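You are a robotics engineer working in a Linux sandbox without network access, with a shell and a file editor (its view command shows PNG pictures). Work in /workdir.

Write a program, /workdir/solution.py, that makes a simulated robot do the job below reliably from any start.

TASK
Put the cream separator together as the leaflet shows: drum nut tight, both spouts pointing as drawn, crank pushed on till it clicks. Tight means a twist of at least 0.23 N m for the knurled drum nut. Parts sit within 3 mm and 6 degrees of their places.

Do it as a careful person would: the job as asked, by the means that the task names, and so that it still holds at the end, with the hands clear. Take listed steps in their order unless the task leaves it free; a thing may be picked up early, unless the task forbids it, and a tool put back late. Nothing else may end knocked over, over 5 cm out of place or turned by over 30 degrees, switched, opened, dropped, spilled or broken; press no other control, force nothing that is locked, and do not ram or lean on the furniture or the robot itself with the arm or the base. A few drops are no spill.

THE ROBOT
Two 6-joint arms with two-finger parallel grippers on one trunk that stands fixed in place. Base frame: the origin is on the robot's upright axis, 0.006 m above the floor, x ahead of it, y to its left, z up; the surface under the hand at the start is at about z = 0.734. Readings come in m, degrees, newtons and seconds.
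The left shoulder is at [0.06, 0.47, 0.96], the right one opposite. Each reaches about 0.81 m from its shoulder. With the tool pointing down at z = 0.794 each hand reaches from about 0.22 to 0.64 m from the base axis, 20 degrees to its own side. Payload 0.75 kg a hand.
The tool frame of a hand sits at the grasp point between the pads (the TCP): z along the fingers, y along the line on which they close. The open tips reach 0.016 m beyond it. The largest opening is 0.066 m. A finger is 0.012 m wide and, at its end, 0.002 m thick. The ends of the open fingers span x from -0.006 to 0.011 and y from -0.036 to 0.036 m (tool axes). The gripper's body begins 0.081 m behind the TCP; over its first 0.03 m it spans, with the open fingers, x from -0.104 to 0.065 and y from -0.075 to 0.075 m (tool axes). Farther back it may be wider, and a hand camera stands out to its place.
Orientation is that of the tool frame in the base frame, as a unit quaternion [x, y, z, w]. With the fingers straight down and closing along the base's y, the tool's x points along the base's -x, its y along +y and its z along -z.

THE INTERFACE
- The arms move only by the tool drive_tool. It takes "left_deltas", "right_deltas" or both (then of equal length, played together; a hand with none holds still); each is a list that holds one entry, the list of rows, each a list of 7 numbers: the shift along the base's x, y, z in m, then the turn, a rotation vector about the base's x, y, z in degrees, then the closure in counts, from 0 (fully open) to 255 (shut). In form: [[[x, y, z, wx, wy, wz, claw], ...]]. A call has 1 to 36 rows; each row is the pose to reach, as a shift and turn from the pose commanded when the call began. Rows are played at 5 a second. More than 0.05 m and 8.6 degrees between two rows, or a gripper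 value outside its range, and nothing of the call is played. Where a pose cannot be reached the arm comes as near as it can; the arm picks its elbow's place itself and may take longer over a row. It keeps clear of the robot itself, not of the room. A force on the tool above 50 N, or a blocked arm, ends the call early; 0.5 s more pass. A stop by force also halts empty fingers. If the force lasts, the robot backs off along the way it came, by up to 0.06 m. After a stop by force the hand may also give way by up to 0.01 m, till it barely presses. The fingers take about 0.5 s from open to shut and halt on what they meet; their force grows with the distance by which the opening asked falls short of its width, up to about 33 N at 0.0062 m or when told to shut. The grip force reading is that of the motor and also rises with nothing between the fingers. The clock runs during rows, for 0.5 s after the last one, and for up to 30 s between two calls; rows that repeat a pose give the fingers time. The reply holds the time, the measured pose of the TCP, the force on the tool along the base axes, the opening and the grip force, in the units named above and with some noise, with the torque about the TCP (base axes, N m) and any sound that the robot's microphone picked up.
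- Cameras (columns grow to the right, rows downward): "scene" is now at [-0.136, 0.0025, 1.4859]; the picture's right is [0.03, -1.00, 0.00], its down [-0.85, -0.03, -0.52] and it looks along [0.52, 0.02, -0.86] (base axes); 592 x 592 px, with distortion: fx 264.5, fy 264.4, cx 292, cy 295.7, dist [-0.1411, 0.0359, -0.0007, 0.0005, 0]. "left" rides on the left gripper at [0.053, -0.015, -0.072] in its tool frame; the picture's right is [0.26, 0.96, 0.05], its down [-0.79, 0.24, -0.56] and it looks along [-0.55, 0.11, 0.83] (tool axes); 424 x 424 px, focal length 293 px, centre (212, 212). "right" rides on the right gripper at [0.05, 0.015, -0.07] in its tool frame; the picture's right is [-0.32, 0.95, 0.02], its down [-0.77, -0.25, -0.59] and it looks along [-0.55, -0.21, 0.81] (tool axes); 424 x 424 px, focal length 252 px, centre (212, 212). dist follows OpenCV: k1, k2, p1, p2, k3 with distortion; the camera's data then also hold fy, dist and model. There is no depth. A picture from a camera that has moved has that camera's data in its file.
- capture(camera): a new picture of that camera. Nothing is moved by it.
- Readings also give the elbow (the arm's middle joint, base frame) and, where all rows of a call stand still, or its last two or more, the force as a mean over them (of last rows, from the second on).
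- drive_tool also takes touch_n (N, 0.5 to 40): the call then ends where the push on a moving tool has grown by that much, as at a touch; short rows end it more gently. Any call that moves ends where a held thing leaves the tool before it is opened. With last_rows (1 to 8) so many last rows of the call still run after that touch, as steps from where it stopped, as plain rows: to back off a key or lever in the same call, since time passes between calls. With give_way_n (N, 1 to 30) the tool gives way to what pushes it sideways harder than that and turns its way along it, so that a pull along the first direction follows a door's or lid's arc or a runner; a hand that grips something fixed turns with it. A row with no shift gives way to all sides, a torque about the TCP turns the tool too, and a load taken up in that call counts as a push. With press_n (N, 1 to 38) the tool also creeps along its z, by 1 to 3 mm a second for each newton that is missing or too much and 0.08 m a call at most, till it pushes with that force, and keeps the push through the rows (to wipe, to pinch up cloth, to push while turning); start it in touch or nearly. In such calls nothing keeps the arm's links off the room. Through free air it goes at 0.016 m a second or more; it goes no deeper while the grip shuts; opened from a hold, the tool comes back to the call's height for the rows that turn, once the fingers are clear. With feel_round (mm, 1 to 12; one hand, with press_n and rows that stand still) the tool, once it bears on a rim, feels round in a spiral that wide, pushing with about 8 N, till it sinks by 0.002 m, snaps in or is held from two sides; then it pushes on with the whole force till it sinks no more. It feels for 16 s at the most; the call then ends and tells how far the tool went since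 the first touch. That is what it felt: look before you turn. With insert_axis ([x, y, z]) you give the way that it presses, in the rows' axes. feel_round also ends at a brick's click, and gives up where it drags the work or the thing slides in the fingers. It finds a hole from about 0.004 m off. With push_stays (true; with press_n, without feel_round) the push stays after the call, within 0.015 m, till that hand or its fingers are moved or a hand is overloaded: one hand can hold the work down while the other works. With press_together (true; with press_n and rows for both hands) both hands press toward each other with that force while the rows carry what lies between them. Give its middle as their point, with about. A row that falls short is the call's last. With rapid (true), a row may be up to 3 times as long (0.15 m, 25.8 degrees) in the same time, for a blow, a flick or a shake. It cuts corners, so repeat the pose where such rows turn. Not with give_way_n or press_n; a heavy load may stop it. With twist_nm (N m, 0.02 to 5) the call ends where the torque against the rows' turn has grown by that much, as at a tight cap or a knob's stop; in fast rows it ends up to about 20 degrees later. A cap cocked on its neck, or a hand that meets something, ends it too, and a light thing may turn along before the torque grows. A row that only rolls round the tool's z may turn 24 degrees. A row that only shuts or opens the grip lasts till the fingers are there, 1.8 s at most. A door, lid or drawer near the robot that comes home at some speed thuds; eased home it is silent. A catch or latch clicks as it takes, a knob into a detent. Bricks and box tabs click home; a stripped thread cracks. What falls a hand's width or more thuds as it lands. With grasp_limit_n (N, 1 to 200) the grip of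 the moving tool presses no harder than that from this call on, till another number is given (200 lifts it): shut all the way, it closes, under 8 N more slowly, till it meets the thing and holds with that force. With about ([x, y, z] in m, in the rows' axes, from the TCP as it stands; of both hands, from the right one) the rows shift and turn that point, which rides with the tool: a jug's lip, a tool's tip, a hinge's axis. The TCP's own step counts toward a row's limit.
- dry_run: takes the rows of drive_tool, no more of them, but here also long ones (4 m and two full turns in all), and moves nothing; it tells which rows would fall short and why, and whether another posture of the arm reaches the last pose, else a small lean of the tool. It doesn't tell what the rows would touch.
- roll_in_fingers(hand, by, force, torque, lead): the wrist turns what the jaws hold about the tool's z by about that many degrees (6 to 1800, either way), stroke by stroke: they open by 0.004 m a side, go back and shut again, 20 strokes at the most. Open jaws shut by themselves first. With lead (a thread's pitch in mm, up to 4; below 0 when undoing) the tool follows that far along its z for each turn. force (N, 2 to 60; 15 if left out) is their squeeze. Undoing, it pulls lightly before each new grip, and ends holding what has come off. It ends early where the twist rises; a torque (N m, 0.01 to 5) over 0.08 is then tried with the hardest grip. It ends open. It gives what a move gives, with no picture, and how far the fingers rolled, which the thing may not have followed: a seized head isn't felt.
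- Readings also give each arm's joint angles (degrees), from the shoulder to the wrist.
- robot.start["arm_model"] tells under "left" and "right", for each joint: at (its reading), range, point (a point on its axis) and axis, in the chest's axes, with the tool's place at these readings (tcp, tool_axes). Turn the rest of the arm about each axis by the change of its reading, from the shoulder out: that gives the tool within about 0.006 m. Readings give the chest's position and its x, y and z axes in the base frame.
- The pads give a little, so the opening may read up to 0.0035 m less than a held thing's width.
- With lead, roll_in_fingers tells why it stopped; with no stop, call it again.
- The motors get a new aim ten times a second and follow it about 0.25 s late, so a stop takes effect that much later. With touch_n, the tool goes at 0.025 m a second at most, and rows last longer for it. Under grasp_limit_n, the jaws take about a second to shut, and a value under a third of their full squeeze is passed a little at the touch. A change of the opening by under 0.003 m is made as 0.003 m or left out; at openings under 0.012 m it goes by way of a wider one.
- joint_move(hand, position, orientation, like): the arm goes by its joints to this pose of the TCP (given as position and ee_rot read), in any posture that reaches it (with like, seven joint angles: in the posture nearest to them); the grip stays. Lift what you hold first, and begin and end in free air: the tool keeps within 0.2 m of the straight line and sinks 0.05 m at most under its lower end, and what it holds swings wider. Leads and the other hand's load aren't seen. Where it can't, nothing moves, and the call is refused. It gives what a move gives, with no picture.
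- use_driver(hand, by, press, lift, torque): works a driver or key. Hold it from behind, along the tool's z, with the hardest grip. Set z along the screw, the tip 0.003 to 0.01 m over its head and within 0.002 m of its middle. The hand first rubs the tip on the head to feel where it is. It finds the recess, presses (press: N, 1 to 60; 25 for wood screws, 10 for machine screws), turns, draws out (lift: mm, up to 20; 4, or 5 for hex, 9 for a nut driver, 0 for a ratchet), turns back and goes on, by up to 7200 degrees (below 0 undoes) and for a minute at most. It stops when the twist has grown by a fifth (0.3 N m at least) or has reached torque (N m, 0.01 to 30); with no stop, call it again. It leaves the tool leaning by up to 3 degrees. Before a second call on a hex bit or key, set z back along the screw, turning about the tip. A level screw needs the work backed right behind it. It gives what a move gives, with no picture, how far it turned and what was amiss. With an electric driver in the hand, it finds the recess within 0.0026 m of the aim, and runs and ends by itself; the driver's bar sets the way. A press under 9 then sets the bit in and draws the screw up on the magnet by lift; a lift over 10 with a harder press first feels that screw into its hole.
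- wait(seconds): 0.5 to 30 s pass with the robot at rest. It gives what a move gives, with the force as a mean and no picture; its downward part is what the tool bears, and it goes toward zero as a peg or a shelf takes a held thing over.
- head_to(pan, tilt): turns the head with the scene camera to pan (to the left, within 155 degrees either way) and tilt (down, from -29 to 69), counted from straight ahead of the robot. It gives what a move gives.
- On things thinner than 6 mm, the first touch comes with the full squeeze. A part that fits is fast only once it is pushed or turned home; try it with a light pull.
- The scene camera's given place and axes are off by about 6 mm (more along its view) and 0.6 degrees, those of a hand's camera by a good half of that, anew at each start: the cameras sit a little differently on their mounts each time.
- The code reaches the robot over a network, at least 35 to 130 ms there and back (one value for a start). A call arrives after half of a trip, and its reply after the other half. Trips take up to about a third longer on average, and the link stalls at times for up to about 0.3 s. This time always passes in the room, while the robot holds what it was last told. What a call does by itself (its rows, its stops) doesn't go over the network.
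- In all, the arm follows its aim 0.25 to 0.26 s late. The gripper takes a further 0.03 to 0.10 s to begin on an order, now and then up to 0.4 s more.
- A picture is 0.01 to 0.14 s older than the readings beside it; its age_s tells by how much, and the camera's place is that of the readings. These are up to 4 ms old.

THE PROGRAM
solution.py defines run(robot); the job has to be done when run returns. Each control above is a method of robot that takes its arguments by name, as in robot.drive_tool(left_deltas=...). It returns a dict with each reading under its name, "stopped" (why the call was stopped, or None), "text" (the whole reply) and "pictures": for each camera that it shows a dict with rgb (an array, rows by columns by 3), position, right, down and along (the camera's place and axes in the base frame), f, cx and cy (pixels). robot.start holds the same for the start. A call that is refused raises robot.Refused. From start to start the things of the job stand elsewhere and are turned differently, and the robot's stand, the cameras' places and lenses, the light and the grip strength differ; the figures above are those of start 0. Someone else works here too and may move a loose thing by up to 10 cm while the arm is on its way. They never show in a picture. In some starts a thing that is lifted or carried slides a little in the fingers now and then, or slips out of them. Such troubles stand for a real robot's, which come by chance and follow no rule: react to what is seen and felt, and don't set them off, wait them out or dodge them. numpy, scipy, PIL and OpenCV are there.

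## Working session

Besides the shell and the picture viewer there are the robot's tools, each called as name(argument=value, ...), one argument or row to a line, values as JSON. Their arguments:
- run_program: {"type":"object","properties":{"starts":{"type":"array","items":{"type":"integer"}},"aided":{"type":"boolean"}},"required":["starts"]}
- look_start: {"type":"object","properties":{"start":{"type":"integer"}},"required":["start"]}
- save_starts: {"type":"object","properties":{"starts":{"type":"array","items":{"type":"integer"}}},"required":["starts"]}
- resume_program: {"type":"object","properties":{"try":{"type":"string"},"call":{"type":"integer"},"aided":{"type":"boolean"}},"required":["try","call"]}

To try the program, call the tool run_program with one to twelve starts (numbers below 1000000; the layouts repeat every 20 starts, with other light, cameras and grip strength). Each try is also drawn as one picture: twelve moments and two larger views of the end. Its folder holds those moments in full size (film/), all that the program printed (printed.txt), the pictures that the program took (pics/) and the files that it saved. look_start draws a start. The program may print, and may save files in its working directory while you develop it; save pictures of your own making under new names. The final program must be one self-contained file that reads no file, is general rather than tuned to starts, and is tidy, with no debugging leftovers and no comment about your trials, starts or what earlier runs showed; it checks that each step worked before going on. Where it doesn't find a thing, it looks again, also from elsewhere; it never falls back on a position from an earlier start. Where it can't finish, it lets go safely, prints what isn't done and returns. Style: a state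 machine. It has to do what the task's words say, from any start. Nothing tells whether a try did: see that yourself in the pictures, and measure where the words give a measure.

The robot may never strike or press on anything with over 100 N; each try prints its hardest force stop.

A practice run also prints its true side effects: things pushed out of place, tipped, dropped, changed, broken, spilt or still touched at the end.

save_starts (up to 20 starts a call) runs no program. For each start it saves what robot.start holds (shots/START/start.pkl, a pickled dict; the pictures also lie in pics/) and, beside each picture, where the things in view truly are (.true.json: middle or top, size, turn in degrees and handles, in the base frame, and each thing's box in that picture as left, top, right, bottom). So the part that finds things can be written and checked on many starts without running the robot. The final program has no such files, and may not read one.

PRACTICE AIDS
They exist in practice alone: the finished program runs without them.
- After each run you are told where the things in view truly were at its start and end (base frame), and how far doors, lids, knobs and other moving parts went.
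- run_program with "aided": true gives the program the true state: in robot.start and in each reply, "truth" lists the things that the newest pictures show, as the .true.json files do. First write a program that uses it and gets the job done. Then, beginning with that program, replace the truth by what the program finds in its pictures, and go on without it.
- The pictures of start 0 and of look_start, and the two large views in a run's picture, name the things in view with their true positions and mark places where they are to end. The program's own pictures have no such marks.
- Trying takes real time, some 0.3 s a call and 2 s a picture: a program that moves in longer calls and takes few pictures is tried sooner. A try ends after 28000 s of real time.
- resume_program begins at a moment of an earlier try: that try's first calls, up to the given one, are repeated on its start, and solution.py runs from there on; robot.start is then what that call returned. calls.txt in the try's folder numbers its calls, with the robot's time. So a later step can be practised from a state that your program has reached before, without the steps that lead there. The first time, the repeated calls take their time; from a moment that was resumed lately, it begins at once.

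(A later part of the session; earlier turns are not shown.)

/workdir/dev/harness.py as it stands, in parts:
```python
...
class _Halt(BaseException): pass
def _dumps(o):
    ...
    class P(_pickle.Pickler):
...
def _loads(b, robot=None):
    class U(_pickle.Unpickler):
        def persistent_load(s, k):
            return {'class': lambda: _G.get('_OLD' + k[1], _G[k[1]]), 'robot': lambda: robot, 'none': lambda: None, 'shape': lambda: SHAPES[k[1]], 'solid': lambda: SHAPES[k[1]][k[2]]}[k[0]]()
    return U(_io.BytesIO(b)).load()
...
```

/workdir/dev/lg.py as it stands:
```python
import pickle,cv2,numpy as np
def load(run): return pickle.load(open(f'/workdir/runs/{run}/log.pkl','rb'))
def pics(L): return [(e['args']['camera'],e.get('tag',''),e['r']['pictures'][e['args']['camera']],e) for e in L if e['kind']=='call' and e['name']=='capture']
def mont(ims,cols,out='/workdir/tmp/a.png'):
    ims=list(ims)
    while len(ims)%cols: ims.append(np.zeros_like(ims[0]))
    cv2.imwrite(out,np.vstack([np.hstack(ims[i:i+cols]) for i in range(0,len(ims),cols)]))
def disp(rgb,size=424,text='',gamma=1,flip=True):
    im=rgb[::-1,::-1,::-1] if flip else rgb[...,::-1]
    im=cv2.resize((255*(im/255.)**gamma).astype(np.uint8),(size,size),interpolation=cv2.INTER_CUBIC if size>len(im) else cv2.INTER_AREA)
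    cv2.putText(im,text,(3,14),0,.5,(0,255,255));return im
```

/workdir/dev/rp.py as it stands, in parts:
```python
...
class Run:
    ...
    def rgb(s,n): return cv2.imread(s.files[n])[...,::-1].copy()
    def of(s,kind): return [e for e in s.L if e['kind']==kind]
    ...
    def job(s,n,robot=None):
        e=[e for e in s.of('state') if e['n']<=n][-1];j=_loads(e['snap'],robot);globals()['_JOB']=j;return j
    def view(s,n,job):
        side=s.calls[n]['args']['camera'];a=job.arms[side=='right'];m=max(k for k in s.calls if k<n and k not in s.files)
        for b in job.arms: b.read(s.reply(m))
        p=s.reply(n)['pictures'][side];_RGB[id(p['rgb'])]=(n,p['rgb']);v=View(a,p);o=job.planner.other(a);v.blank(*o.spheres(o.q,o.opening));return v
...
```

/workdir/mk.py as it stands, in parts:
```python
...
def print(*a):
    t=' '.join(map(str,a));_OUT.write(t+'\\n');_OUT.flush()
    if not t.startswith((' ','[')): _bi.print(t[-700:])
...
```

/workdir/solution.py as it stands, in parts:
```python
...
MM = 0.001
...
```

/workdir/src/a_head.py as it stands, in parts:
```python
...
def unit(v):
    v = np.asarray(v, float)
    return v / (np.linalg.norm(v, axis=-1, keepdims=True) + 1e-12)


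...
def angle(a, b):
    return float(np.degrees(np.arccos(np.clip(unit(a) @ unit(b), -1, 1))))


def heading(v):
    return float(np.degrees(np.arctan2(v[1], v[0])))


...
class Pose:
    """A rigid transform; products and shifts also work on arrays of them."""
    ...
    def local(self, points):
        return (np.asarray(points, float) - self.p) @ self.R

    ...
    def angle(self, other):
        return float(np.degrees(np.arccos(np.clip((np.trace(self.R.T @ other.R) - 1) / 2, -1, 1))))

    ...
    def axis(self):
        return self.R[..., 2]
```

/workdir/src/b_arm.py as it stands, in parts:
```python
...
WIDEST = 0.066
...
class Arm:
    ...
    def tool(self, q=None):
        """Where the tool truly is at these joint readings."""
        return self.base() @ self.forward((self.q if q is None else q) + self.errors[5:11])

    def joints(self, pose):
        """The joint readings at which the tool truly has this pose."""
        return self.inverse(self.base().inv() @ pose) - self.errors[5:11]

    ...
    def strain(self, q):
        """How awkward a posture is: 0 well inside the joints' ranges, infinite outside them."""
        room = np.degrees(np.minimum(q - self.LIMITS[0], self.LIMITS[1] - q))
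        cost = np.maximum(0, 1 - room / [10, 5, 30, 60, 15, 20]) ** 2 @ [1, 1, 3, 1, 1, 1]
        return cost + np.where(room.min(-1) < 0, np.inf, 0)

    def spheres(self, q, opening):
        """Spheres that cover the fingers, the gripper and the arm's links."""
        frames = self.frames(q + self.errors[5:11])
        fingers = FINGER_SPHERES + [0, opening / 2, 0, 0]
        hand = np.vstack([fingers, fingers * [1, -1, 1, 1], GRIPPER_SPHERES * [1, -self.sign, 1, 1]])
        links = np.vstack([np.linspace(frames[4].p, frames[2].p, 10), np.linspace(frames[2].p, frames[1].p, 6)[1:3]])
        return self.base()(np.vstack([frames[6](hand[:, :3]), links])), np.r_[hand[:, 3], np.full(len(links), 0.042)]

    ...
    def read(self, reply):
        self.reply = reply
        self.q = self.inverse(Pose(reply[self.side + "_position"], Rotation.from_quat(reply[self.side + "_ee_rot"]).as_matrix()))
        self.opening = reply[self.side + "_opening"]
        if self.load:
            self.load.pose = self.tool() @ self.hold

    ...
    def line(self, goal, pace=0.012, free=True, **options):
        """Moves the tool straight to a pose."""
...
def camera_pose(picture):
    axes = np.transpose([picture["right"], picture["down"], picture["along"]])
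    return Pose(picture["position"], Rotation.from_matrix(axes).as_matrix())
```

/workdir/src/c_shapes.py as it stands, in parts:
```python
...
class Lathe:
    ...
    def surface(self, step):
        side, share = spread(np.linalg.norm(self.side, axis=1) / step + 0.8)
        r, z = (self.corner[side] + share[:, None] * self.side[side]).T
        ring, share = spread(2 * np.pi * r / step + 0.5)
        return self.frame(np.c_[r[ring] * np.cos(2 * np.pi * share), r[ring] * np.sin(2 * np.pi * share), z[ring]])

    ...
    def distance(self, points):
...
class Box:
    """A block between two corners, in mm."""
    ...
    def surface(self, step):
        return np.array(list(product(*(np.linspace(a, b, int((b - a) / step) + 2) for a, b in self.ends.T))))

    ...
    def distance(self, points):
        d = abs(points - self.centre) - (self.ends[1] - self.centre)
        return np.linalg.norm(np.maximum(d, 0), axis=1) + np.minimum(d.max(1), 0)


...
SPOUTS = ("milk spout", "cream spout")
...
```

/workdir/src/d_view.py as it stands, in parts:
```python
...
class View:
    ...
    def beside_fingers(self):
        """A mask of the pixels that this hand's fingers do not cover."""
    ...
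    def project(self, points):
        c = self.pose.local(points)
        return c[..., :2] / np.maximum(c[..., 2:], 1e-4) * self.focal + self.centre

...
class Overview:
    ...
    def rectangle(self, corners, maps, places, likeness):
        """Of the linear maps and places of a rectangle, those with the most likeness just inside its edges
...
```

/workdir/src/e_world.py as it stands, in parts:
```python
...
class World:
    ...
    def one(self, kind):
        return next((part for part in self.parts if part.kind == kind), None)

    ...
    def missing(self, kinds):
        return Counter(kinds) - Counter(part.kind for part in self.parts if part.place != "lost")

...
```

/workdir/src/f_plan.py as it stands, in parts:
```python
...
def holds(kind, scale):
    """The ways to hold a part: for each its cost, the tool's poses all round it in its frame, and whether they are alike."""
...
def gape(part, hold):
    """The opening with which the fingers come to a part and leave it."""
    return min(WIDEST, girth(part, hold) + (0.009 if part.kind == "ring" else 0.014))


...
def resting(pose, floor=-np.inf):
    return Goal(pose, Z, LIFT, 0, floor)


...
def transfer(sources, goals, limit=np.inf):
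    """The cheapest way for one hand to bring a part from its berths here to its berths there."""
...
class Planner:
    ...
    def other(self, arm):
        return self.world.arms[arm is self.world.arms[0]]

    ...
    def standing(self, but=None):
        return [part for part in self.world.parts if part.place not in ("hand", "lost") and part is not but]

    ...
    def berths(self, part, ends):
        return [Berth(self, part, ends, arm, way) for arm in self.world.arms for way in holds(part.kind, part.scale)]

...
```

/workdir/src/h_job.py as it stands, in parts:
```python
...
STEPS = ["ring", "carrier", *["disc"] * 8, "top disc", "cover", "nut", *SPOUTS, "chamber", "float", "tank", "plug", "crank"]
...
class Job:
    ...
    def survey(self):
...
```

```bash
cd /workdir/dev && cat > t29.py <<'E'
from rp import *
for name,kind in (('028:113','top disc'),('028:116','cover')):
    R=Run(name);n=[e['n'] for e in R.of('state') if e['state']=='approach'];j=R.job(n[0]);w=j.world;P=j.planner;part=w.one(kind)
    L=[]
    for arm in w.arms:
        for cost,hold,alike in holds(kind,w.scale):
            Q=arm.joints(part.pose@hold)
            for k,q in enumerate(Q):
                if arm.strain(q)==np.inf: continue
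                ce,r=arm.spheres(q,gape(part,hold[k]));worst=((ce[:,2]-w.table-r).min(),'table') if 0 else (1,'')
                for o in P.standing(part)+w.room:
                    g=o.distance(ce)-r;worst=min(worst,(g.min(),'%s/r%.0f z%.0f'%(o.kind,r[g.argmin()]*1e3,(ce[g.argmin(),2]-w.table)*1e3)))
                L.append((round(worst[0]*1e3),worst[1],arm.side,round(angle(hold[0].axis,-Z)*np.sign(-hold[0].R[2,0]+1e-6)),round(heading(hold[k].axis@part.pose.R.T)),np.degrees(q).round(),round(float(arm.strain(q)),1)))
    print(name)
    for l in sorted(L,key=lambda l:-l[0])[:12]: print(l)
    a=P.berths(part,[resting(part.pose)]);print(transfer(a,a).cost/2)
E
timeout 280 python t29.py
```

```text
028:113
(-4, 'body/r21 z102', 'left', 42, -50, array([-29., -13.,  32., -28.,  34.,  36.]), 0.8)
(-4, 'body/r21 z82', 'left', 55, -65, array([-24., -11.,  34., -65.,  37.,  82.]), 1.2)
(-4, 'body/r21 z98', 'left', 61, -65, array([-23., -11.,  38., -80.,  36.,  97.]), 1.0)
(-5, 'body/r21 z102', 'left', 42, -55, array([-28., -12.,  29., -32.,  38.,  44.]), 1.5)
(-6, 'body/r21 z98', 'left', 61, -60, array([-24., -13.,  43., -86.,  31., 100.]), 0.2)
(-6, 'body/r21 z59', 'left', 68, -60, array([ -24.,  -12.,   45., -104.,   34.,  117.]), 0.5)
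(-7, 'body/r42 z218', 'left', 35, -35, array([-32., -10.,  22.,  -5.,  43.,   2.]), 2.9)
(-7, 'body/r40 z151', 'left', 42, -45, array([-30., -14.,  34., -22.,  30.,  27.]), 0.5)
(-7, 'body/r21 z92', 'left', 49, -60, array([-26., -12.,  34., -51.,  34.,  65.]), 0.8)
(-7, 'body/r21 z82', 'left', 55, -60, array([-25., -13.,  39., -68.,  31.,  82.]), 0.3)
(-7, 'body/r21 z72', 'left', 61, -55, array([-26., -15.,  47., -93.,  25., 104.]), 0.1)
(-8, 'body/r21 z92', 'left', 49, -55, array([-27., -14.,  38., -50.,  29.,  61.]), 0.2)
inf
028:116
(-12, 'body/r21 z142', 'left', -45, -55, array([ -29.,  -12.,   23.,  -32.,   39., -139.]), 2.1)
(-13, 'body/r21 z140', 'left', 49, -60, array([-28., -11.,  22., -42.,  39.,  52.]), 2.5)
(-14, 'body/r21 z140', 'left', 49, -55, array([-29., -14.,  28., -39.,  34.,  47.]), 1.2)
(-14, 'body/r21 z131', 'left', 55, -65, array([-26., -11.,  25., -57.,  39.,  69.]), 2.2)
(-14, 'body/r31 z110', 'left', -45, -50, array([ -30.,  -14.,   27.,  -27.,   35., -147.]), 1.2)
(-15, 'body/r16 z122', 'left', 49, -50, array([-30., -16.,  31., -34.,  29.,  39.]), 0.7)
(-15, 'body/r21 z131', 'left', 55, -5, array([-42., -10.,  24.,  47.,  40., -67.]), 2.5)
(-17, 'body/r17 z99', 'left', 49, -45, array([-31., -17.,  34., -26.,  25.,  29.]), 0.6)
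(-18, 'body/r21 z120', 'left', 61, -65, array([-25., -12.,  31., -72.,  35.,  84.]), 1.1)
(-19, 'body/r17 z112', 'left', 42, -45, array([-32., -11.,  19., -17.,  40.,  19.]), 3.0)
(-19, 'body/r21 z131', 'left', 55, -60, array([-27., -14.,  31., -57.,  32.,  67.]), 0.8)
(-21, 'body/r21 z117', 'left', -60, -65, array([-25., -12.,  32., -71.,  35., -96.]), 1.0)
inf
```

```bash
cd /workdir/dev && cat x_grip.py | head -30; cat harness.py; python - <<'E'
import pickle
s=pickle.load(open('/workdir/shots/0/start.pkl','rb'))
print(s['arm_model']['left'])
E
```

```text
def run(robot):
    L,R=arms=[Arm(robot,s) for s in('left','right')]
    def snap(name,tag):
        robot.capture(camera=name); _LOG[-1]['tag']=tag; _LOG[-1]['opening']={a.side:a.opening for a in arms}; _LOG[-1]['q']={a.side:a.q for a in arms}
    def park(a):
        p=a.shoulder+[.2,.08*a.sign,.19]; return Pose(p,a.attitude(p,0))
    for a in arms:
        a.sync(park(a)); a.go(a.aim)
    P=np.array([.3,.12,1.0]);d=unit((P-R.shoulder)*[1,1,0]);h=heading(d)
    L.go(L.inverse(Pose(P+[0,0,.1],L.attitude(P,0))))
    for dist,z,ln,g,rolls in((.2,1.1,55,0,(0,-45,-90,-135,-180,-270)),(.1,.99,62,0,(-270,-180,-135,-90)),(.1,.99,62,255,(-90,-135,-180))):
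        p=P-d*dist;p[2]=z;R.go(R.inverse(Pose(p,R.attitude(p,ln))));L.grip=g
        for r in rolls:
            L.go(L.inverse(Pose(P,turn(Z,h+r)@turn(Y,180))),3);snap('right','g%d'%r)


# ---- development harness
import pickle as _pickle, traceback as _tb, time as _time, io as _io, base64 as _b64, zlib as _zlib
_LOG = []; _G = globals(); _SPY = [None]; _RGB = {}; _RESUME = None; _UNTIL = None; _TRUTH = {}
np.set_printoptions(linewidth=200, suppress=True, precision=1)
class _Halt(BaseException): pass
def _dumps(o):
    ids = {id(s): ('solid', k, i) for k, v in SHAPES.items() for i, s in enumerate(v)}
    ids.update({id(v): ('shape', k) for k, v in SHAPES.items()})
    class P(_pickle.Pickler):
        def persistent_id(s, x):
            if isinstance(x, type) and _G.get(x.__name__) is x: return ('class', x.__name__)
            if x is _SPY[0]: return ('robot',)
            if isinstance(x, View): return ('none',)
            return ids.get(id(x))
    f = _io.BytesIO(); P(f).dump(o); return f.getvalue()
def _loads(b, robot=None):
    class U(_pickle.Unpickler):
        def persistent_load(s, k):
            return {'class': lambda: _G.get('_OLD' + k[1], _G[k[1]]), 'robot': lambda: robot, 'none': lambda: None, 'shape': lambda: SHAPES[k[1]], 'solid': lambda: SHAPES[k[1]][k[2]]}[k[0]]()
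    return U(_io.BytesIO(b)).load()
def note(kind, **k):
    n = _SPY[0].n if _SPY[0] else 0
    if kind == 'state':
        job = k.pop('job'); k['done'] = job.done; k['snap'] = _dumps(job); _G['_JOB'] = job
        print('[%d] %s %d %s  cpu %.0f' % (n, k['state'].upper(), job.done, (STEPS + ['-'])[job.done], _time.process_time()))
        if _UNTIL and _UNTIL(job, k['state']): _LOG.append(dict(kind=kind, n=n, **k)); raise _Halt()
    elif kind == 'track':
        p = k.pop('part'); g = k.pop('guess'); w = _JOB.world
        k['views'] = [dict(n=_RGB.get(id(v.rgb), (0,))[0], side=v.arm.side, p=v.pose.p, R=v.pose.R, f=v.focal, c=v.centre, free=np.packbits(v.free)) for v in k['views']]
        k['part'] = (p.kind, p.pose.p, p.pose.R); k['parts'] = [(o.kind, o.pose.p, o.pose.R, o.place) for o in w.parts if o is not p]; k['scale'] = w.scale
        print('   track', p.kind, [v['n'] for v in k['views']], 'merit', ' '.join('%d' % (m * 100) for m in k['merits']), 'moved', (p.pose.p - g.p) * 1e3, np.degrees(rotvec(p.pose.R @ g.R.T)), 'on body', w.one('body').local(p.pose.p) * 1e3 if p.place != 'table' else '')
    elif kind == 'miss':
        a = k.pop('arm'); g = k.pop('goal'); F = turn(Z, heading(g.p - a.shoulder))
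        k['miss'] = (a.tool().p - g.p) @ F * 1e3
        print('   [%d] miss' % n, k['miss'], '%.1fdeg' % a.tool().angle(g), 'open %.1f' % (a.opening * 1e3), 'F', np.array(a.reply.get(a.side + '_mean force', a.reply[a.side + '_force'])) @ F, 'T', np.array(a.reply[a.side + '_ft_torque']).tolist())
    elif kind == 'plan':
        p = k.pop('plan')
        if p.arm: print('   plan %.2f' % p.cost, p.arm.side, 'lean %.0f' % (angle(p.hold.axis, -Z) * np.sign(-p.hold.R[2, 0] + 1e-6)), 'q', np.round(np.degrees(p.arm.joints(_JOB.part.pose @ p.hold))), np.round(np.degrees(p.arm.joints(p.goal.pose @ p.hold))))
        else: print('   no plan')
    elif kind == 'find': print('   find', k['what'], ' '.join('%d' % (m * 100) for m, p in k['tried'][:10 if k['what'] == 'disc' else 3]), k['tried'][0][1].tolist() if k['tried'] else '')
    elif kind not in ('call', 'start'): print('   [%d]' % n, kind, k)
    _LOG.append(dict(kind=kind, n=n, **k))
def _slim(r):
    r = dict(r); r['pictures'] = {c: {a: b for a, b in p.items() if a != 'rgb'} for c, p in r.get('pictures', {}).items()}; return r
class _Spy:
    def __init__(s, r): s._r = r; s.start = r.start; s.Refused = r.Refused; s.n = 0
    def __getattr__(s, name):
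        def call(**k):
            s.n += 1
            r = getattr(s._r, name)(**k)
            if name == 'capture':
                for p in r['pictures'].values(): _RGB[id(p['rgb'])] = (s.n, p['rgb'])
            note(kind='call', name=name, args=k, r=_slim(r))
            extra = [l for l in r['text'].split('\n') if l and not l.startswith(('time_s', 'left', 'right', 'chest', 'head', 'stops so', 'stopped in'))]
            if extra and name != 'capture': print('   [%d] >>' % s.n, ' | '.join(extra)[:400])
            return r
        return call
_run = run
def run(robot):
    _LOG.clear(); spy = _SPY[0] = _Spy(robot); note(kind='start', r=_slim(robot.start)); t = _time.time()
    try:
        if _RESUME:
            spy.n = _RESUME[0]; job = _loads(_zlib.decompress(_b64.b64decode(_RESUME[2])), spy); _G['_JOB'] = job
            if '_patch' in _G: _patch(job)
            job.run(getattr(job, _RESUME[1]))
        else: _run(spy)
    except _Halt: pass
    except Exception: print(_tb.format_exc())
    _pickle.dump(_LOG, open('log.pkl', 'wb')); print('wall', round(_time.time() - t), 'cpu', round(_time.process_time()), 'calls', spy.n)
{'at': [50.16, 8.74, 0.0, 68.27, -0.05, 103.68, 50.04], 'range': [[-175.0, 175.0], [-104.0, 70.0], [0.0, 0.0], [2.0, 178.0], [-175.0, 175.0], [-105.0, 126.0], [-175.0, 175.0]], 'point': [[0.06, 0.47, -0.0481], [0.06, 0.47, 0.0], [0.06, 0.47, 0.0], [0.1269, 0.3898, 0.2875], [0.2518, 0.2402, 0.3324], [0.3142, 0.1653, 0.3549], [0.3134, 0.1664, 0.2501]], 'axis': [[0.0, 0.0, -1.0], [0.7679, 0.6406, 0.0], [0.0, 0.0, 0.0], [0.7679, 0.6406, 0.0], [-0.6242, 0.7482, -0.2247], [0.7677, 0.6408, 0.0008], [0.0071, -0.0098, 0.9999]], 'slides': [False, False, False, False, False, False, False], 'tcp': [0.3128, 0.1673, 0.1552], 'tool_axes': [[-1.0, 0.001, 0.0063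], [0.0011, 1.0, 0.0098], [-0.0063, 0.0098, -0.9999]]}
```

```bash
cd /workdir && ls runs/010_start0 runs/010_start0/pics runs/011_start3/pics runs/028_start100/film | head -80; cat mo.py
```

```text
runs/010_start0:
calls.txt
film
film.png
log.pkl
pics
printed.txt
solution.py

runs/010_start0/pics:
000_left.json
000_left.png
000_right.json
000_right.png
000_scene.json
000_scene.png
011_right.json
011_right.png
013_right.json
013_right.png
016_right.json
016_right.png
018_right.json
018_right.png
021_right.json
021_right.png
023_right.json
023_right.png
027_right.json
027_right.png
030_right.json
030_right.png
032_right.json
032_right.png
035_right.json
035_right.png
038_right.json
038_right.png
041_right.json
041_right.png
043_right.json
043_right.png

runs/011_start3/pics:
000_left.json
000_left.png
000_right.json
000_right.png
000_scene.json
000_scene.png

runs/028_start100/film:
00_0s.png
01_58s.png
02_102s.png
03_210s.png
04_308s.png
05_473s.png
06_649s.png
07_946s.png
08_1106s.png
09_1391s.png
10_1628s.png
11_1915s.png
import sys,cv2,numpy as np,glob,os
# usage: mo.py out cols scale rot files...
out,cols,sc,rot=sys.argv[1],int(sys.argv[2]),float(sys.argv[3]),int(sys.argv[4])
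ims=[]
for f in sys.argv[5:]:
    im=cv2.imread(f)
    if rot and 'scene' not in f: im=im[::-1,::-1].copy()
    if ims: im=cv2.resize(im,ims[0].shape[1::-1],interpolation=cv2.INTER_CUBIC)
    else: im=cv2.resize(im,None,fx=sc,fy=sc,interpolation=cv2.INTER_CUBIC if sc>=1 else cv2.INTER_AREA)
    cv2.putText(im,os.path.basename(f)[:-4],(3,14),0,0.5,(0,255,255),1)
    ims.append(im)
while len(ims)%cols: ims.append(np.zeros_like(ims[0]))
cv2.imwrite(out,np.vstack([np.hstack(ims[i:i+cols]) for i in range(0,len(ims),cols)]))
```

```bash
cd /workdir && python - <<'E'
import cv2,numpy as np
ims=[]
for n in (11,13,16,21,27,30,38,43):
    im=cv2.imread('runs/010_start0/pics/%03d_right.png'%n)[::-1,::-1]
    im=(255*(im/255.)**.5).astype(np.uint8).copy();cv2.putText(im,str(n),(3,14),0,.5,(0,255,255));ims.append(im)
cv2.imwrite('tmp/a.png',np.vstack([np.hstack(ims[:4]),np.hstack(ims[4:])]))
E
```

```text
(no output)
```

View /workdir/tmp/a.png

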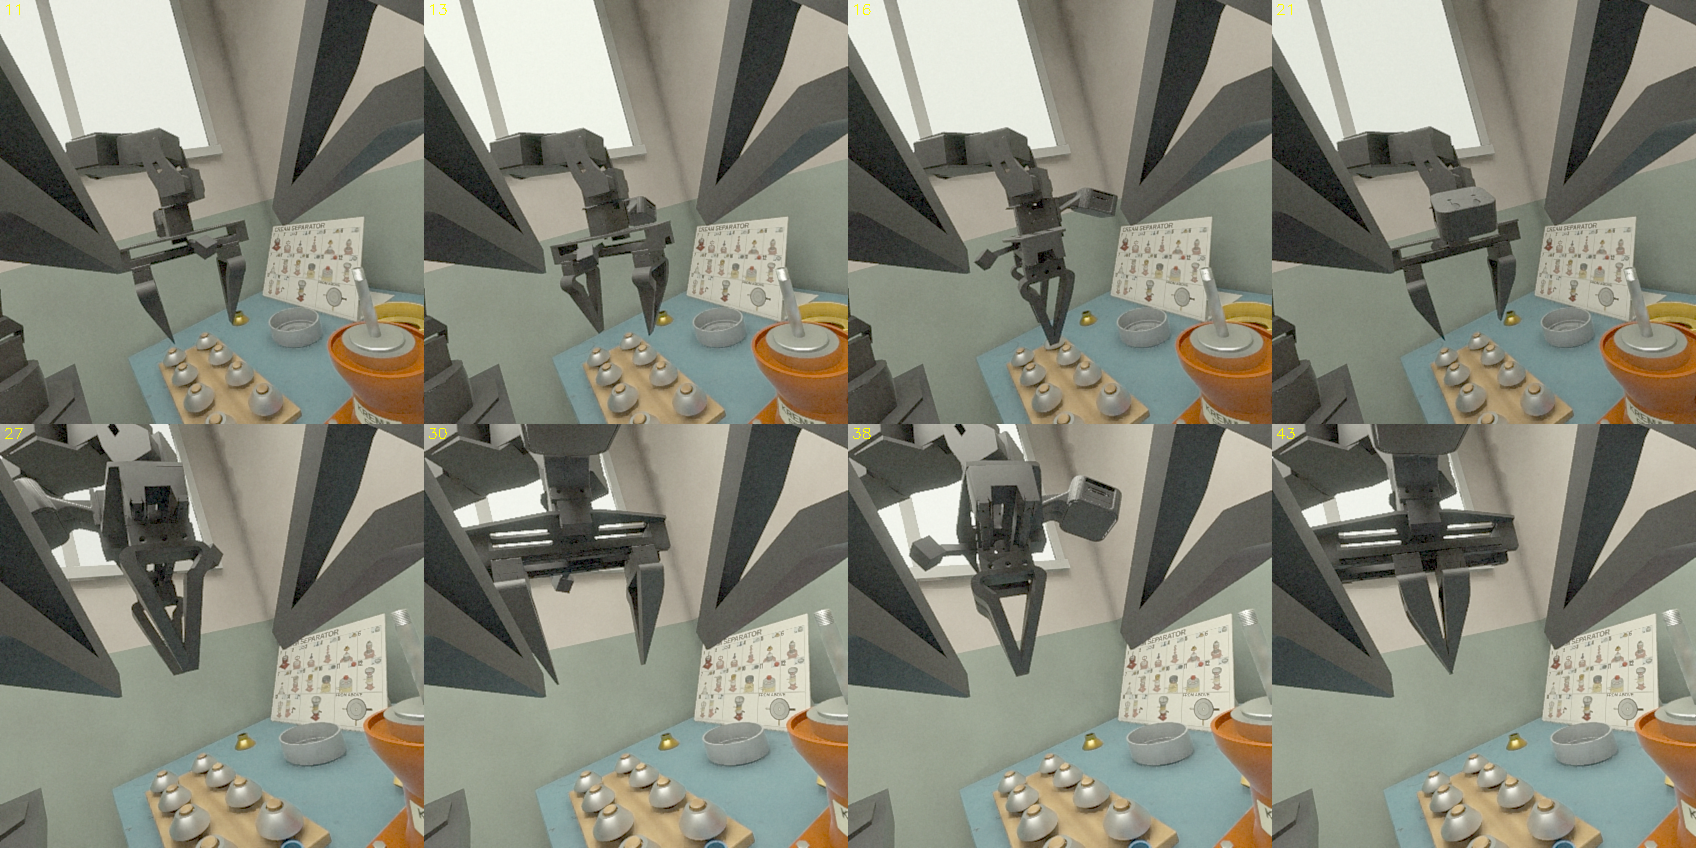

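```bash
cd /workdir/dev && cat > t30.py <<'E'
from rp import *
L=pickle.load(open('/workdir/runs/010_start0/log.pkl','rb'))
caps=[e for e in L if e['kind']=='call' and e['name']=='capture']
ims=[]
for e,n in zip(caps,(11,13,16,18,21,23,27,30,32,35,38,41,43)):
    if n not in (11,13,16,27,30,38): continue
    r=e['r'];p=r['pictures']['right'];cam=camera_pose(p);tool=Pose(r['left_position'],Rotation.from_quat(r['left_ee_rot']).as_matrix())
    def pr(x): c=cam.local(tool(np.array(x)*MM));return 423-(c[...,:2]/c[...,2:]*p['f']+211.5)
    im=cv2.imread('/workdir/runs/010_start0/pics/%03d_right.png'%n)[::-1,::-1];im=(255*(im/255.)**.5).astype(np.uint8)
    c=pr([0,0,-70]);k=5.5 if n<20 else 2.2;k*=.55 if n<20 else 1;M=np.array([[k,0,260-k*c[0]],[0,k,260-k*c[1]]]);im=cv2.warpAffine(im,M,(520,520),flags=cv2.INTER_CUBIC)
    def ln(a,b,col): cv2.line(im,*[tuple(map(int,pr(x)*k+M[:,2])) for x in(a,b)],col,1,cv2.LINE_AA)
    C=list(product((-25,25),(-75,75),(-81,-111)))
    for a in C:
        for b in C:
            if (np.array(a)!=b).sum()==1: ln(a,b,(0,255,0))
    o=r['left_opening']*500
    for s in(1,-1): ln((-6,s*o,16),(11,s*o,16),(0,0,255))
    ims.append(im)
cv2.imwrite('/workdir/tmp/a.png',np.vstack([np.hstack(ims[:3]),np.hstack(ims[3:])]))
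E
python t30.py
```

```text
Traceback (most recent call last):
  File "/workdir/dev/t30.py", line 7, in <module>
    r=e['r'];p=r['pictures']['right'];cam=camera_pose(p);tool=Pose(r['left_position'],Rotation.from_quat(r['left_ee_rot']).as_matrix())
                                                                   ~^^^^^^^^^^^^^^^^^
KeyError: 'left_position'
```

View /workdir/tmp/a.png

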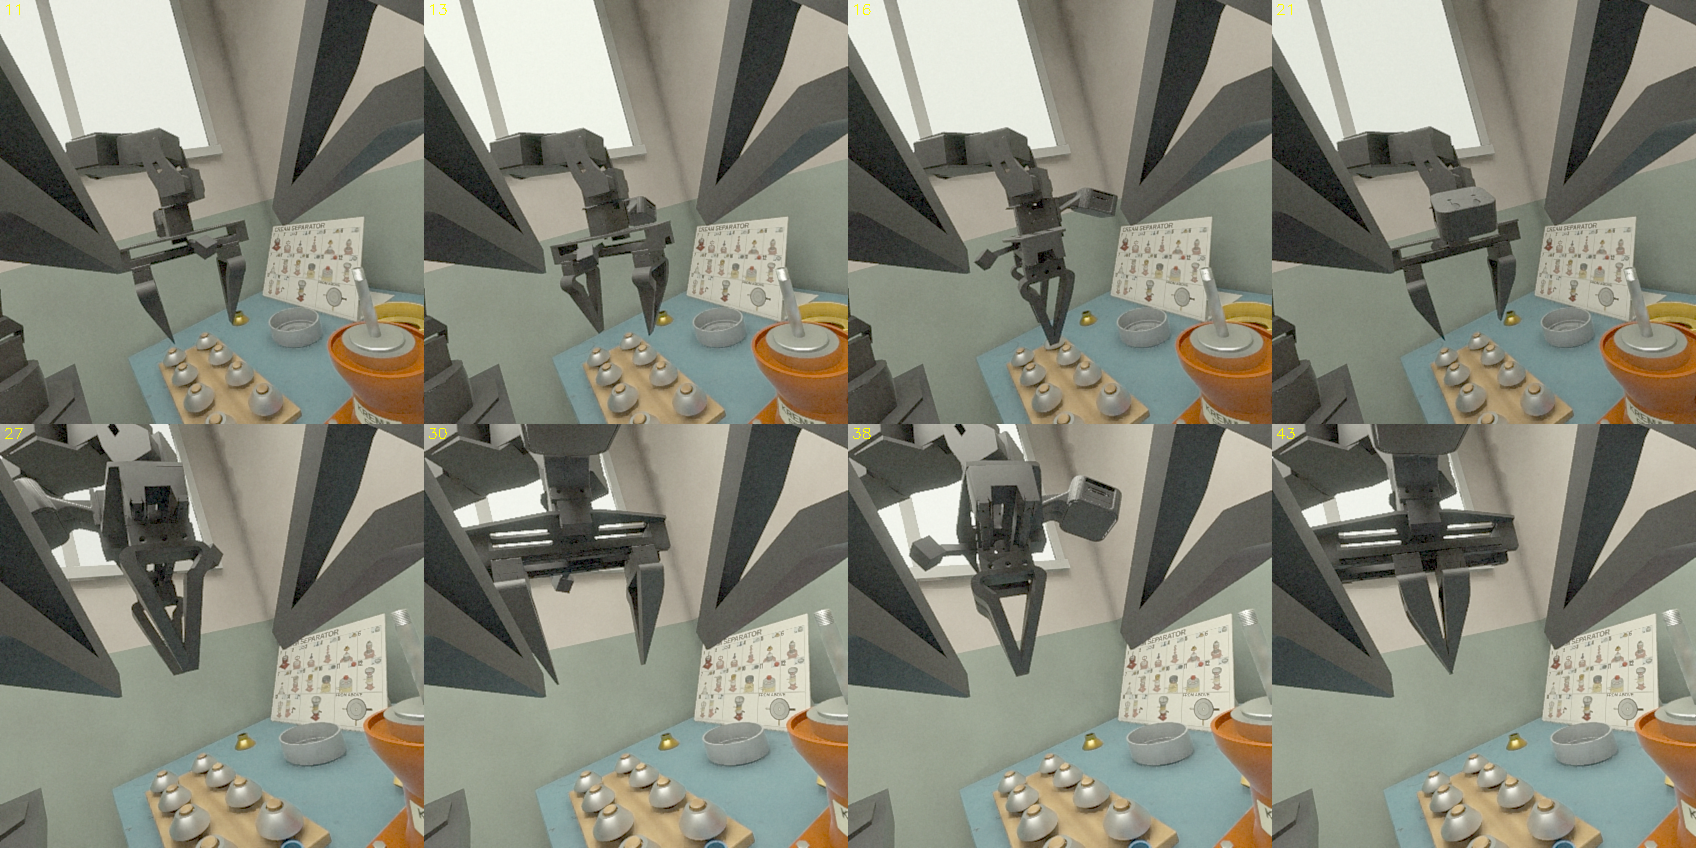

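```bash
cd /workdir/dev && cat > t30.py <<'E'
from rp import *
ims=[];opts=[]
for name in('028:100','028:118'):
  R=Run(name);j=R.job(9999)
  for n in sorted(R.files)[28:]:
    v=R.view(n,j);o=j.planner.other(v.arm);tool=o.tool();u=v.project(tool(np.array([[0,-75,-95],[0,75,-95]])*MM));d=tool.local(v.pose.p)-[0,0,-.095]
    if (abs(u-212)<190).all() and v.pose.local(tool.p)[2]>0 and v.beside_fingers()[tuple(u.mean(0)[::-1].astype(int))]: opts.append((np.linalg.norm(d),unit(d),v,tool,o.opening))
got=[]
for dist,d,v,tool,op in sorted(opts,key=lambda o:o[0]):
    if any(angle(d,g)<22 for g in got) or len(got)==6: continue
    got.append(d)
    def pr(x): return 423-v.project(tool(np.array(x)*MM))
    im=(255*(v.rgb[::-1,::-1,::-1]/255.)**.5).astype(np.uint8)
    c=pr([0,0,-90]);k=420*dist/v.focal/.24;M=np.array([[k,0,210-k*c[0]],[0,k,210-k*c[1]]]);im=cv2.warpAffine(im,M,(420,420),flags=cv2.INTER_CUBIC)
    def ln(a,b,col): cv2.line(im,*[tuple(map(int,pr(x)*k+M[:,2])) for x in(a,b)],col,1,cv2.LINE_AA)
    C=list(product((-25,25),(-75,75),(-81,-111)))
    for a in C:
        for b in C:
            if (np.array(a)!=b).sum()==1: ln(a,b,(0,255,0))
    ims.append(im)
print(len(opts),got);ims+=[ims[0]*0]*(6-len(ims))
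cv2.imwrite('/workdir/tmp/a.png',np.vstack([np.hstack(ims[:3]),np.hstack(ims[3:])]))
E
python t30.py
```

```text
70 [array([-0.1, -1. ,  0.1]), array([-0.4, -0.8,  0.3]), array([0.7, 0.6, 0.3]), array([-0.6,  0.7,  0.4]), array([-0.1,  1. , -0.1]), array([-0.9,  0.3,  0.4])]
```

View /workdir/tmp/a.png

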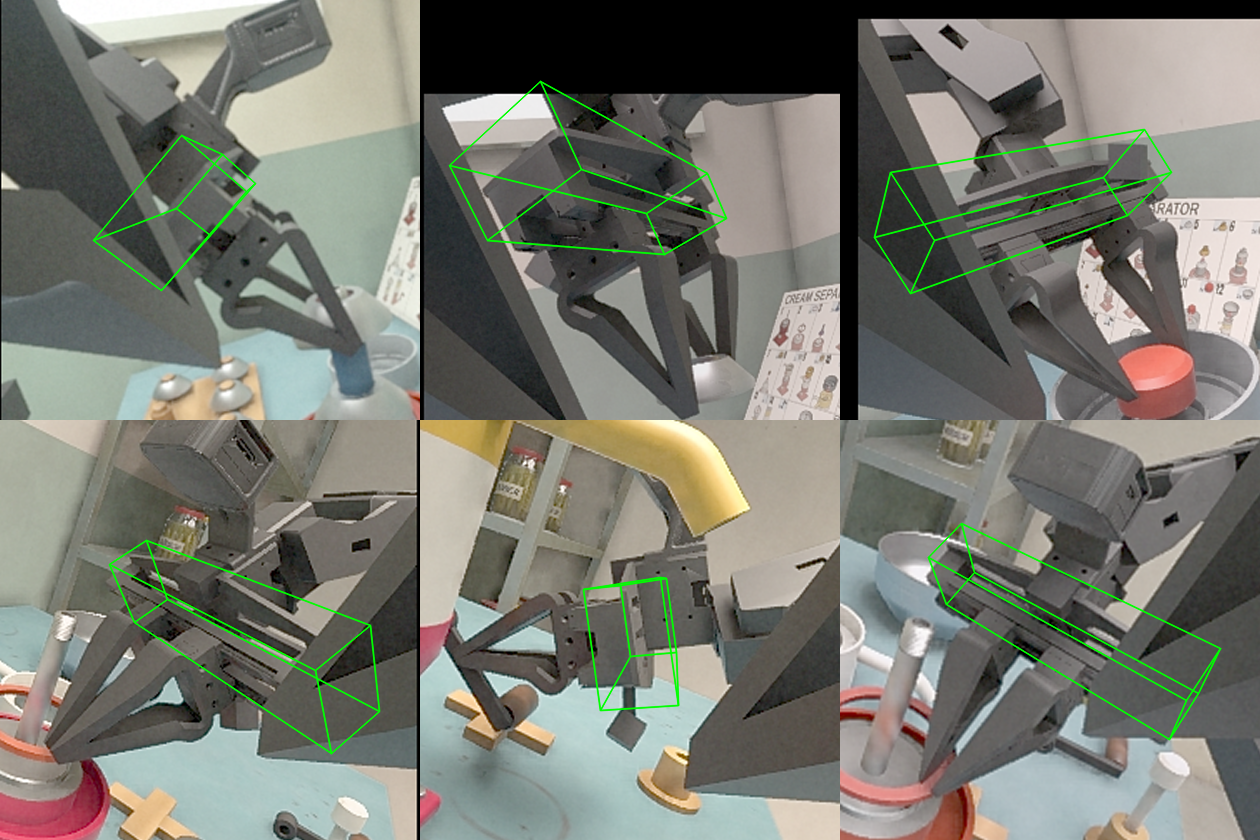

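```bash
cd /workdir/dev && cat > t29.py <<'E'
from rp import *
box=Box((-22,-75,-110),(22,75,-80)).surface(.008)
for name,kind in (('028:113','top disc'),('028:116','cover')):
    R=Run(name);n=[e['n'] for e in R.of('state') if e['state']=='approach'];j=R.job(n[0]);w=j.world;P=j.planner;part=w.one(kind)
    print(name,[(p.kind,(p.pose.p[:2]*1e3).round()) for p in w.parts if np.linalg.norm(p.pose.p-part.pose.p)<.3 and p.kind not in('peg','disc')])
    for off in(0,.01,-.01):
      L=[]
      for arm in w.arms:
        for cost,hold,alike in holds(kind,w.scale):
            T=part.pose@hold@Pose(Y*off);Q=arm.joints(T)
            for k,q in enumerate(Q):
                if arm.strain(q)==np.inf: continue
                ce,r=arm.spheres(q,WIDEST if off else gape(part,hold[k]));m=abs(r-.021)>1e-6;ce=np.vstack([ce[m],T[k](box)]);r=np.r_[r[m],0*box[:,0]];worst=(1,'')
                for o in P.standing(part)+w.room:
                    g=o.distance(ce)-r;worst=min(worst,(g.min(),'%s/r%.0f z%.0f'%(o.kind,r[g.argmin()]*1e3,(ce[g.argmin(),2]-w.table)*1e3)))
                L.append((round(worst[0]*1e3),worst[1],arm.side,round(angle(hold[0].axis,-Z)*np.sign(-hold[0].R[2,0]+1e-6)),round(heading(hold[k].axis@part.pose.R.T)),np.degrees(q).round(),round(float(arm.strain(q)),1)))
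      for l in sorted(L,key=lambda l:-l[0])[:3]: print(off,l)
E
timeout 400 python t29.py
```

```text
028:113 [('body', array([492., 139.])), ('cream spout', array([621., 364.])), ('milk spout', array([547., -25.])), ('crank', array([475., -84.])), ('stand', array([377.,  58.])), ('top disc', array([655.,  77.])), ('plug', array([377.,  58.]))]
0 (0, 'body/r0 z107', 'left', 42, -50, array([-29., -13.,  32., -28.,  34.,  36.]), 0.8)
0 (-3, 'body/r0 z102', 'left', 55, -65, array([-24., -11.,  34., -65.,  37.,  82.]), 1.2)
0 (-3, 'body/r-0 z111', 'left', 61, -65, array([-23., -11.,  38., -80.,  36.,  97.]), 1.0)
0.01 (2, 'body/r0 z107', 'left', 42, -50, array([-28., -12.,  29., -28.,  35.,  37.]), 1.3)
0.01 (2, 'body/r0 z84', 'left', 55, -60, array([-24., -12.,  36., -66.,  32.,  80.]), 0.7)
0.01 (2, 'body/r-0 z111', 'left', 61, -60, array([-23., -12.,  40., -83.,  31.,  97.]), 0.6)
-0.01 (-2, 'body/r-0 z98', 'left', -45, -55, array([ -26.,  -12.,   32.,  -39.,   34., -128.]), 0.9)
-0.01 (-2, 'body/r-0 z98', 'left', -45, -50, array([ -27.,  -14.,   36.,  -36.,   29., -135.]), 0.3)
-0.01 (-7, 'body/r42 z218', 'left', 35, -40, array([-32., -10.,  23.,  -9.,  43.,   9.]), 2.7)
028:116 [('body', array([517.,  93.])), ('milk spout', array([ 668., -103.])), ('cream spout', array([729., 145.])), ('ring', array([ 425., -126.])), ('top disc', array([385.,  92.])), ('nut', array([517., 238.])), ('stand', array([426., -29.])), ('cover', array([656.,  45.])), ('plug', array([426., -29.])), ('cross', array([ 428., -124.]))]
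0 (-3, 'body/r-0 z131', 'left', -45, -55, array([ -29.,  -12.,   23.,  -32.,   39., -139.]), 2.1)
0 (-4, 'body/r0 z129', 'left', 49, -60, array([-28., -11.,  22., -42.,  39.,  52.]), 2.5)
0 (-6, 'body/r16 z122', 'left', 49, -55, array([-29., -14.,  28., -39.,  34.,  47.]), 1.2)
0.01 (0, 'body/r0 z134', 'left', 49, -55, array([-28., -12.,  24., -38.,  36.,  46.]), 2.0)
0.01 (-5, 'body/r16 z122', 'left', 49, -50, array([-29., -15.,  29., -34.,  30.,  40.]), 1.0)
0.01 (-5, 'body/r0 z128', 'left', 55, -60, array([-26., -12.,  27., -55.,  34.,  66.]), 1.5)
-0.01 (-4, 'body/r31 z110', 'left', -45, -50, array([ -29.,  -13.,   24.,  -28.,   36., -146.]), 1.8)
-0.01 (-11, 'body/r11 z122', 'left', 49, -65, array([-27., -10.,  20., -45.,  43.,  58.]), 3.0)
-0.01 (-11, 'body/r11 z122', 'left', 49, -60, array([-29., -13.,  27., -43.,  37.,  54.]), 1.4)
```

```bash
cd /workdir/dev && cat > mkw.py <<'E'
"""caches the surveyed job of each layout in w/N.pkl"""
from rp import *
import rp,io,contextlib
os.makedirs('w',exist_ok=True)
for name in sys.argv[1:]:
    try:
        R=Run(name);n=[e['n'] for e in R.of('state') if e['state']=='approach']+[58];j=R.job(n[0])
        if not hasattr(j.world,'room') or j.world.missing(STEPS):
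            from t21 import survey
            with contextlib.redirect_stdout(io.StringIO()): j=survey(name)[1]
        j.robot=None
        for a in j.arms: a.robot=a.reply=None
        j.bearings=dict(zip(SPOUTS,(90,180)));j.plan=None
        rp._SPY[0]=object();open('w/%d.pkl'%(int(name[4:])%20),'wb').write(rp._dumps(j));rp._SPY[0]=None;print(name,j.world.missing(STEPS),flush=True)
    except Exception as e: print(name,repr(e))
E
timeout 560 python mkw.py 027:1 027:2 027:3 027:4 028:100 028:107 028:110 028:111 028:113 & timeout 560 python mkw.py 027:6 027:8 027:9 028:115 028:116 028:117 028:118 028:119; wait
```

```text
rss 105
027:6 Counter()
rss 104
027:1 Counter()
027:8 Counter()
027:2 Counter()
027:9 Counter()
028:115 Counter()
028:116 Counter()
028:117 Counter()
028:118 Counter()
028:119 Counter()
027:3 Counter()
027:4 Counter({'plug': 1})
028:100 Counter()
028:107 Counter()
028:110 Counter()
028:111 Counter()
028:113 Counter()
```

```bash
cd /workdir/dev && cat >> rp.py <<'E'
def layout(n): return _loads(open('/workdir/dev/w/%s.pkl'%n,'rb').read())
def topview(w,text='',k=360):
    im=np.full((int(.8*k),int(1.5*k),3),255,np.uint8);P=lambda p:np.c_[(.75-p[:,1])*k,(.98-p[:,0])*k].round().astype(int)
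    col={'ring':(0,0,255),'carrier':(255,0,0),'top disc':(0,140,160),'cover':(80,80,80),'milk spout':(200,200,0),'cream spout':(0,220,255),'chamber':(0,160,0),'float':(255,0,255),'body':(0,0,150),'nut':(0,100,255),'plug':(150,0,100),'crank':(0,0,0)}
    for a in w.arms:
        for r in(.6,.7,.78): cv2.circle(im,P(a.shoulder[None])[0].tolist(),int(r*k),(230,210,210))
    for p in w.parts:
        for u in P(p.surface(.005)): cv2.circle(im,u.tolist(),1,col.get(p.kind,(190,190,190)),-1)
    cv2.rectangle(im,(0,0),im.shape[1::-1],0);cv2.putText(im,text,(4,16),0,.55,0);return im
E
python - <<'E'
from rp import *
ns=sorted(int(f[2:-4]) for f in glob.glob('w/*.pkl'));ims=[topview(layout(n).world,str(n),320) for n in ns];ims+=[ims[0]*0]*(-len(ims)%3)
cv2.imwrite('/workdir/tmp/a.png',np.vstack([np.hstack(ims[i:i+3]) for i in range(0,len(ims),3)]))
E
```

```text
(no output)
```

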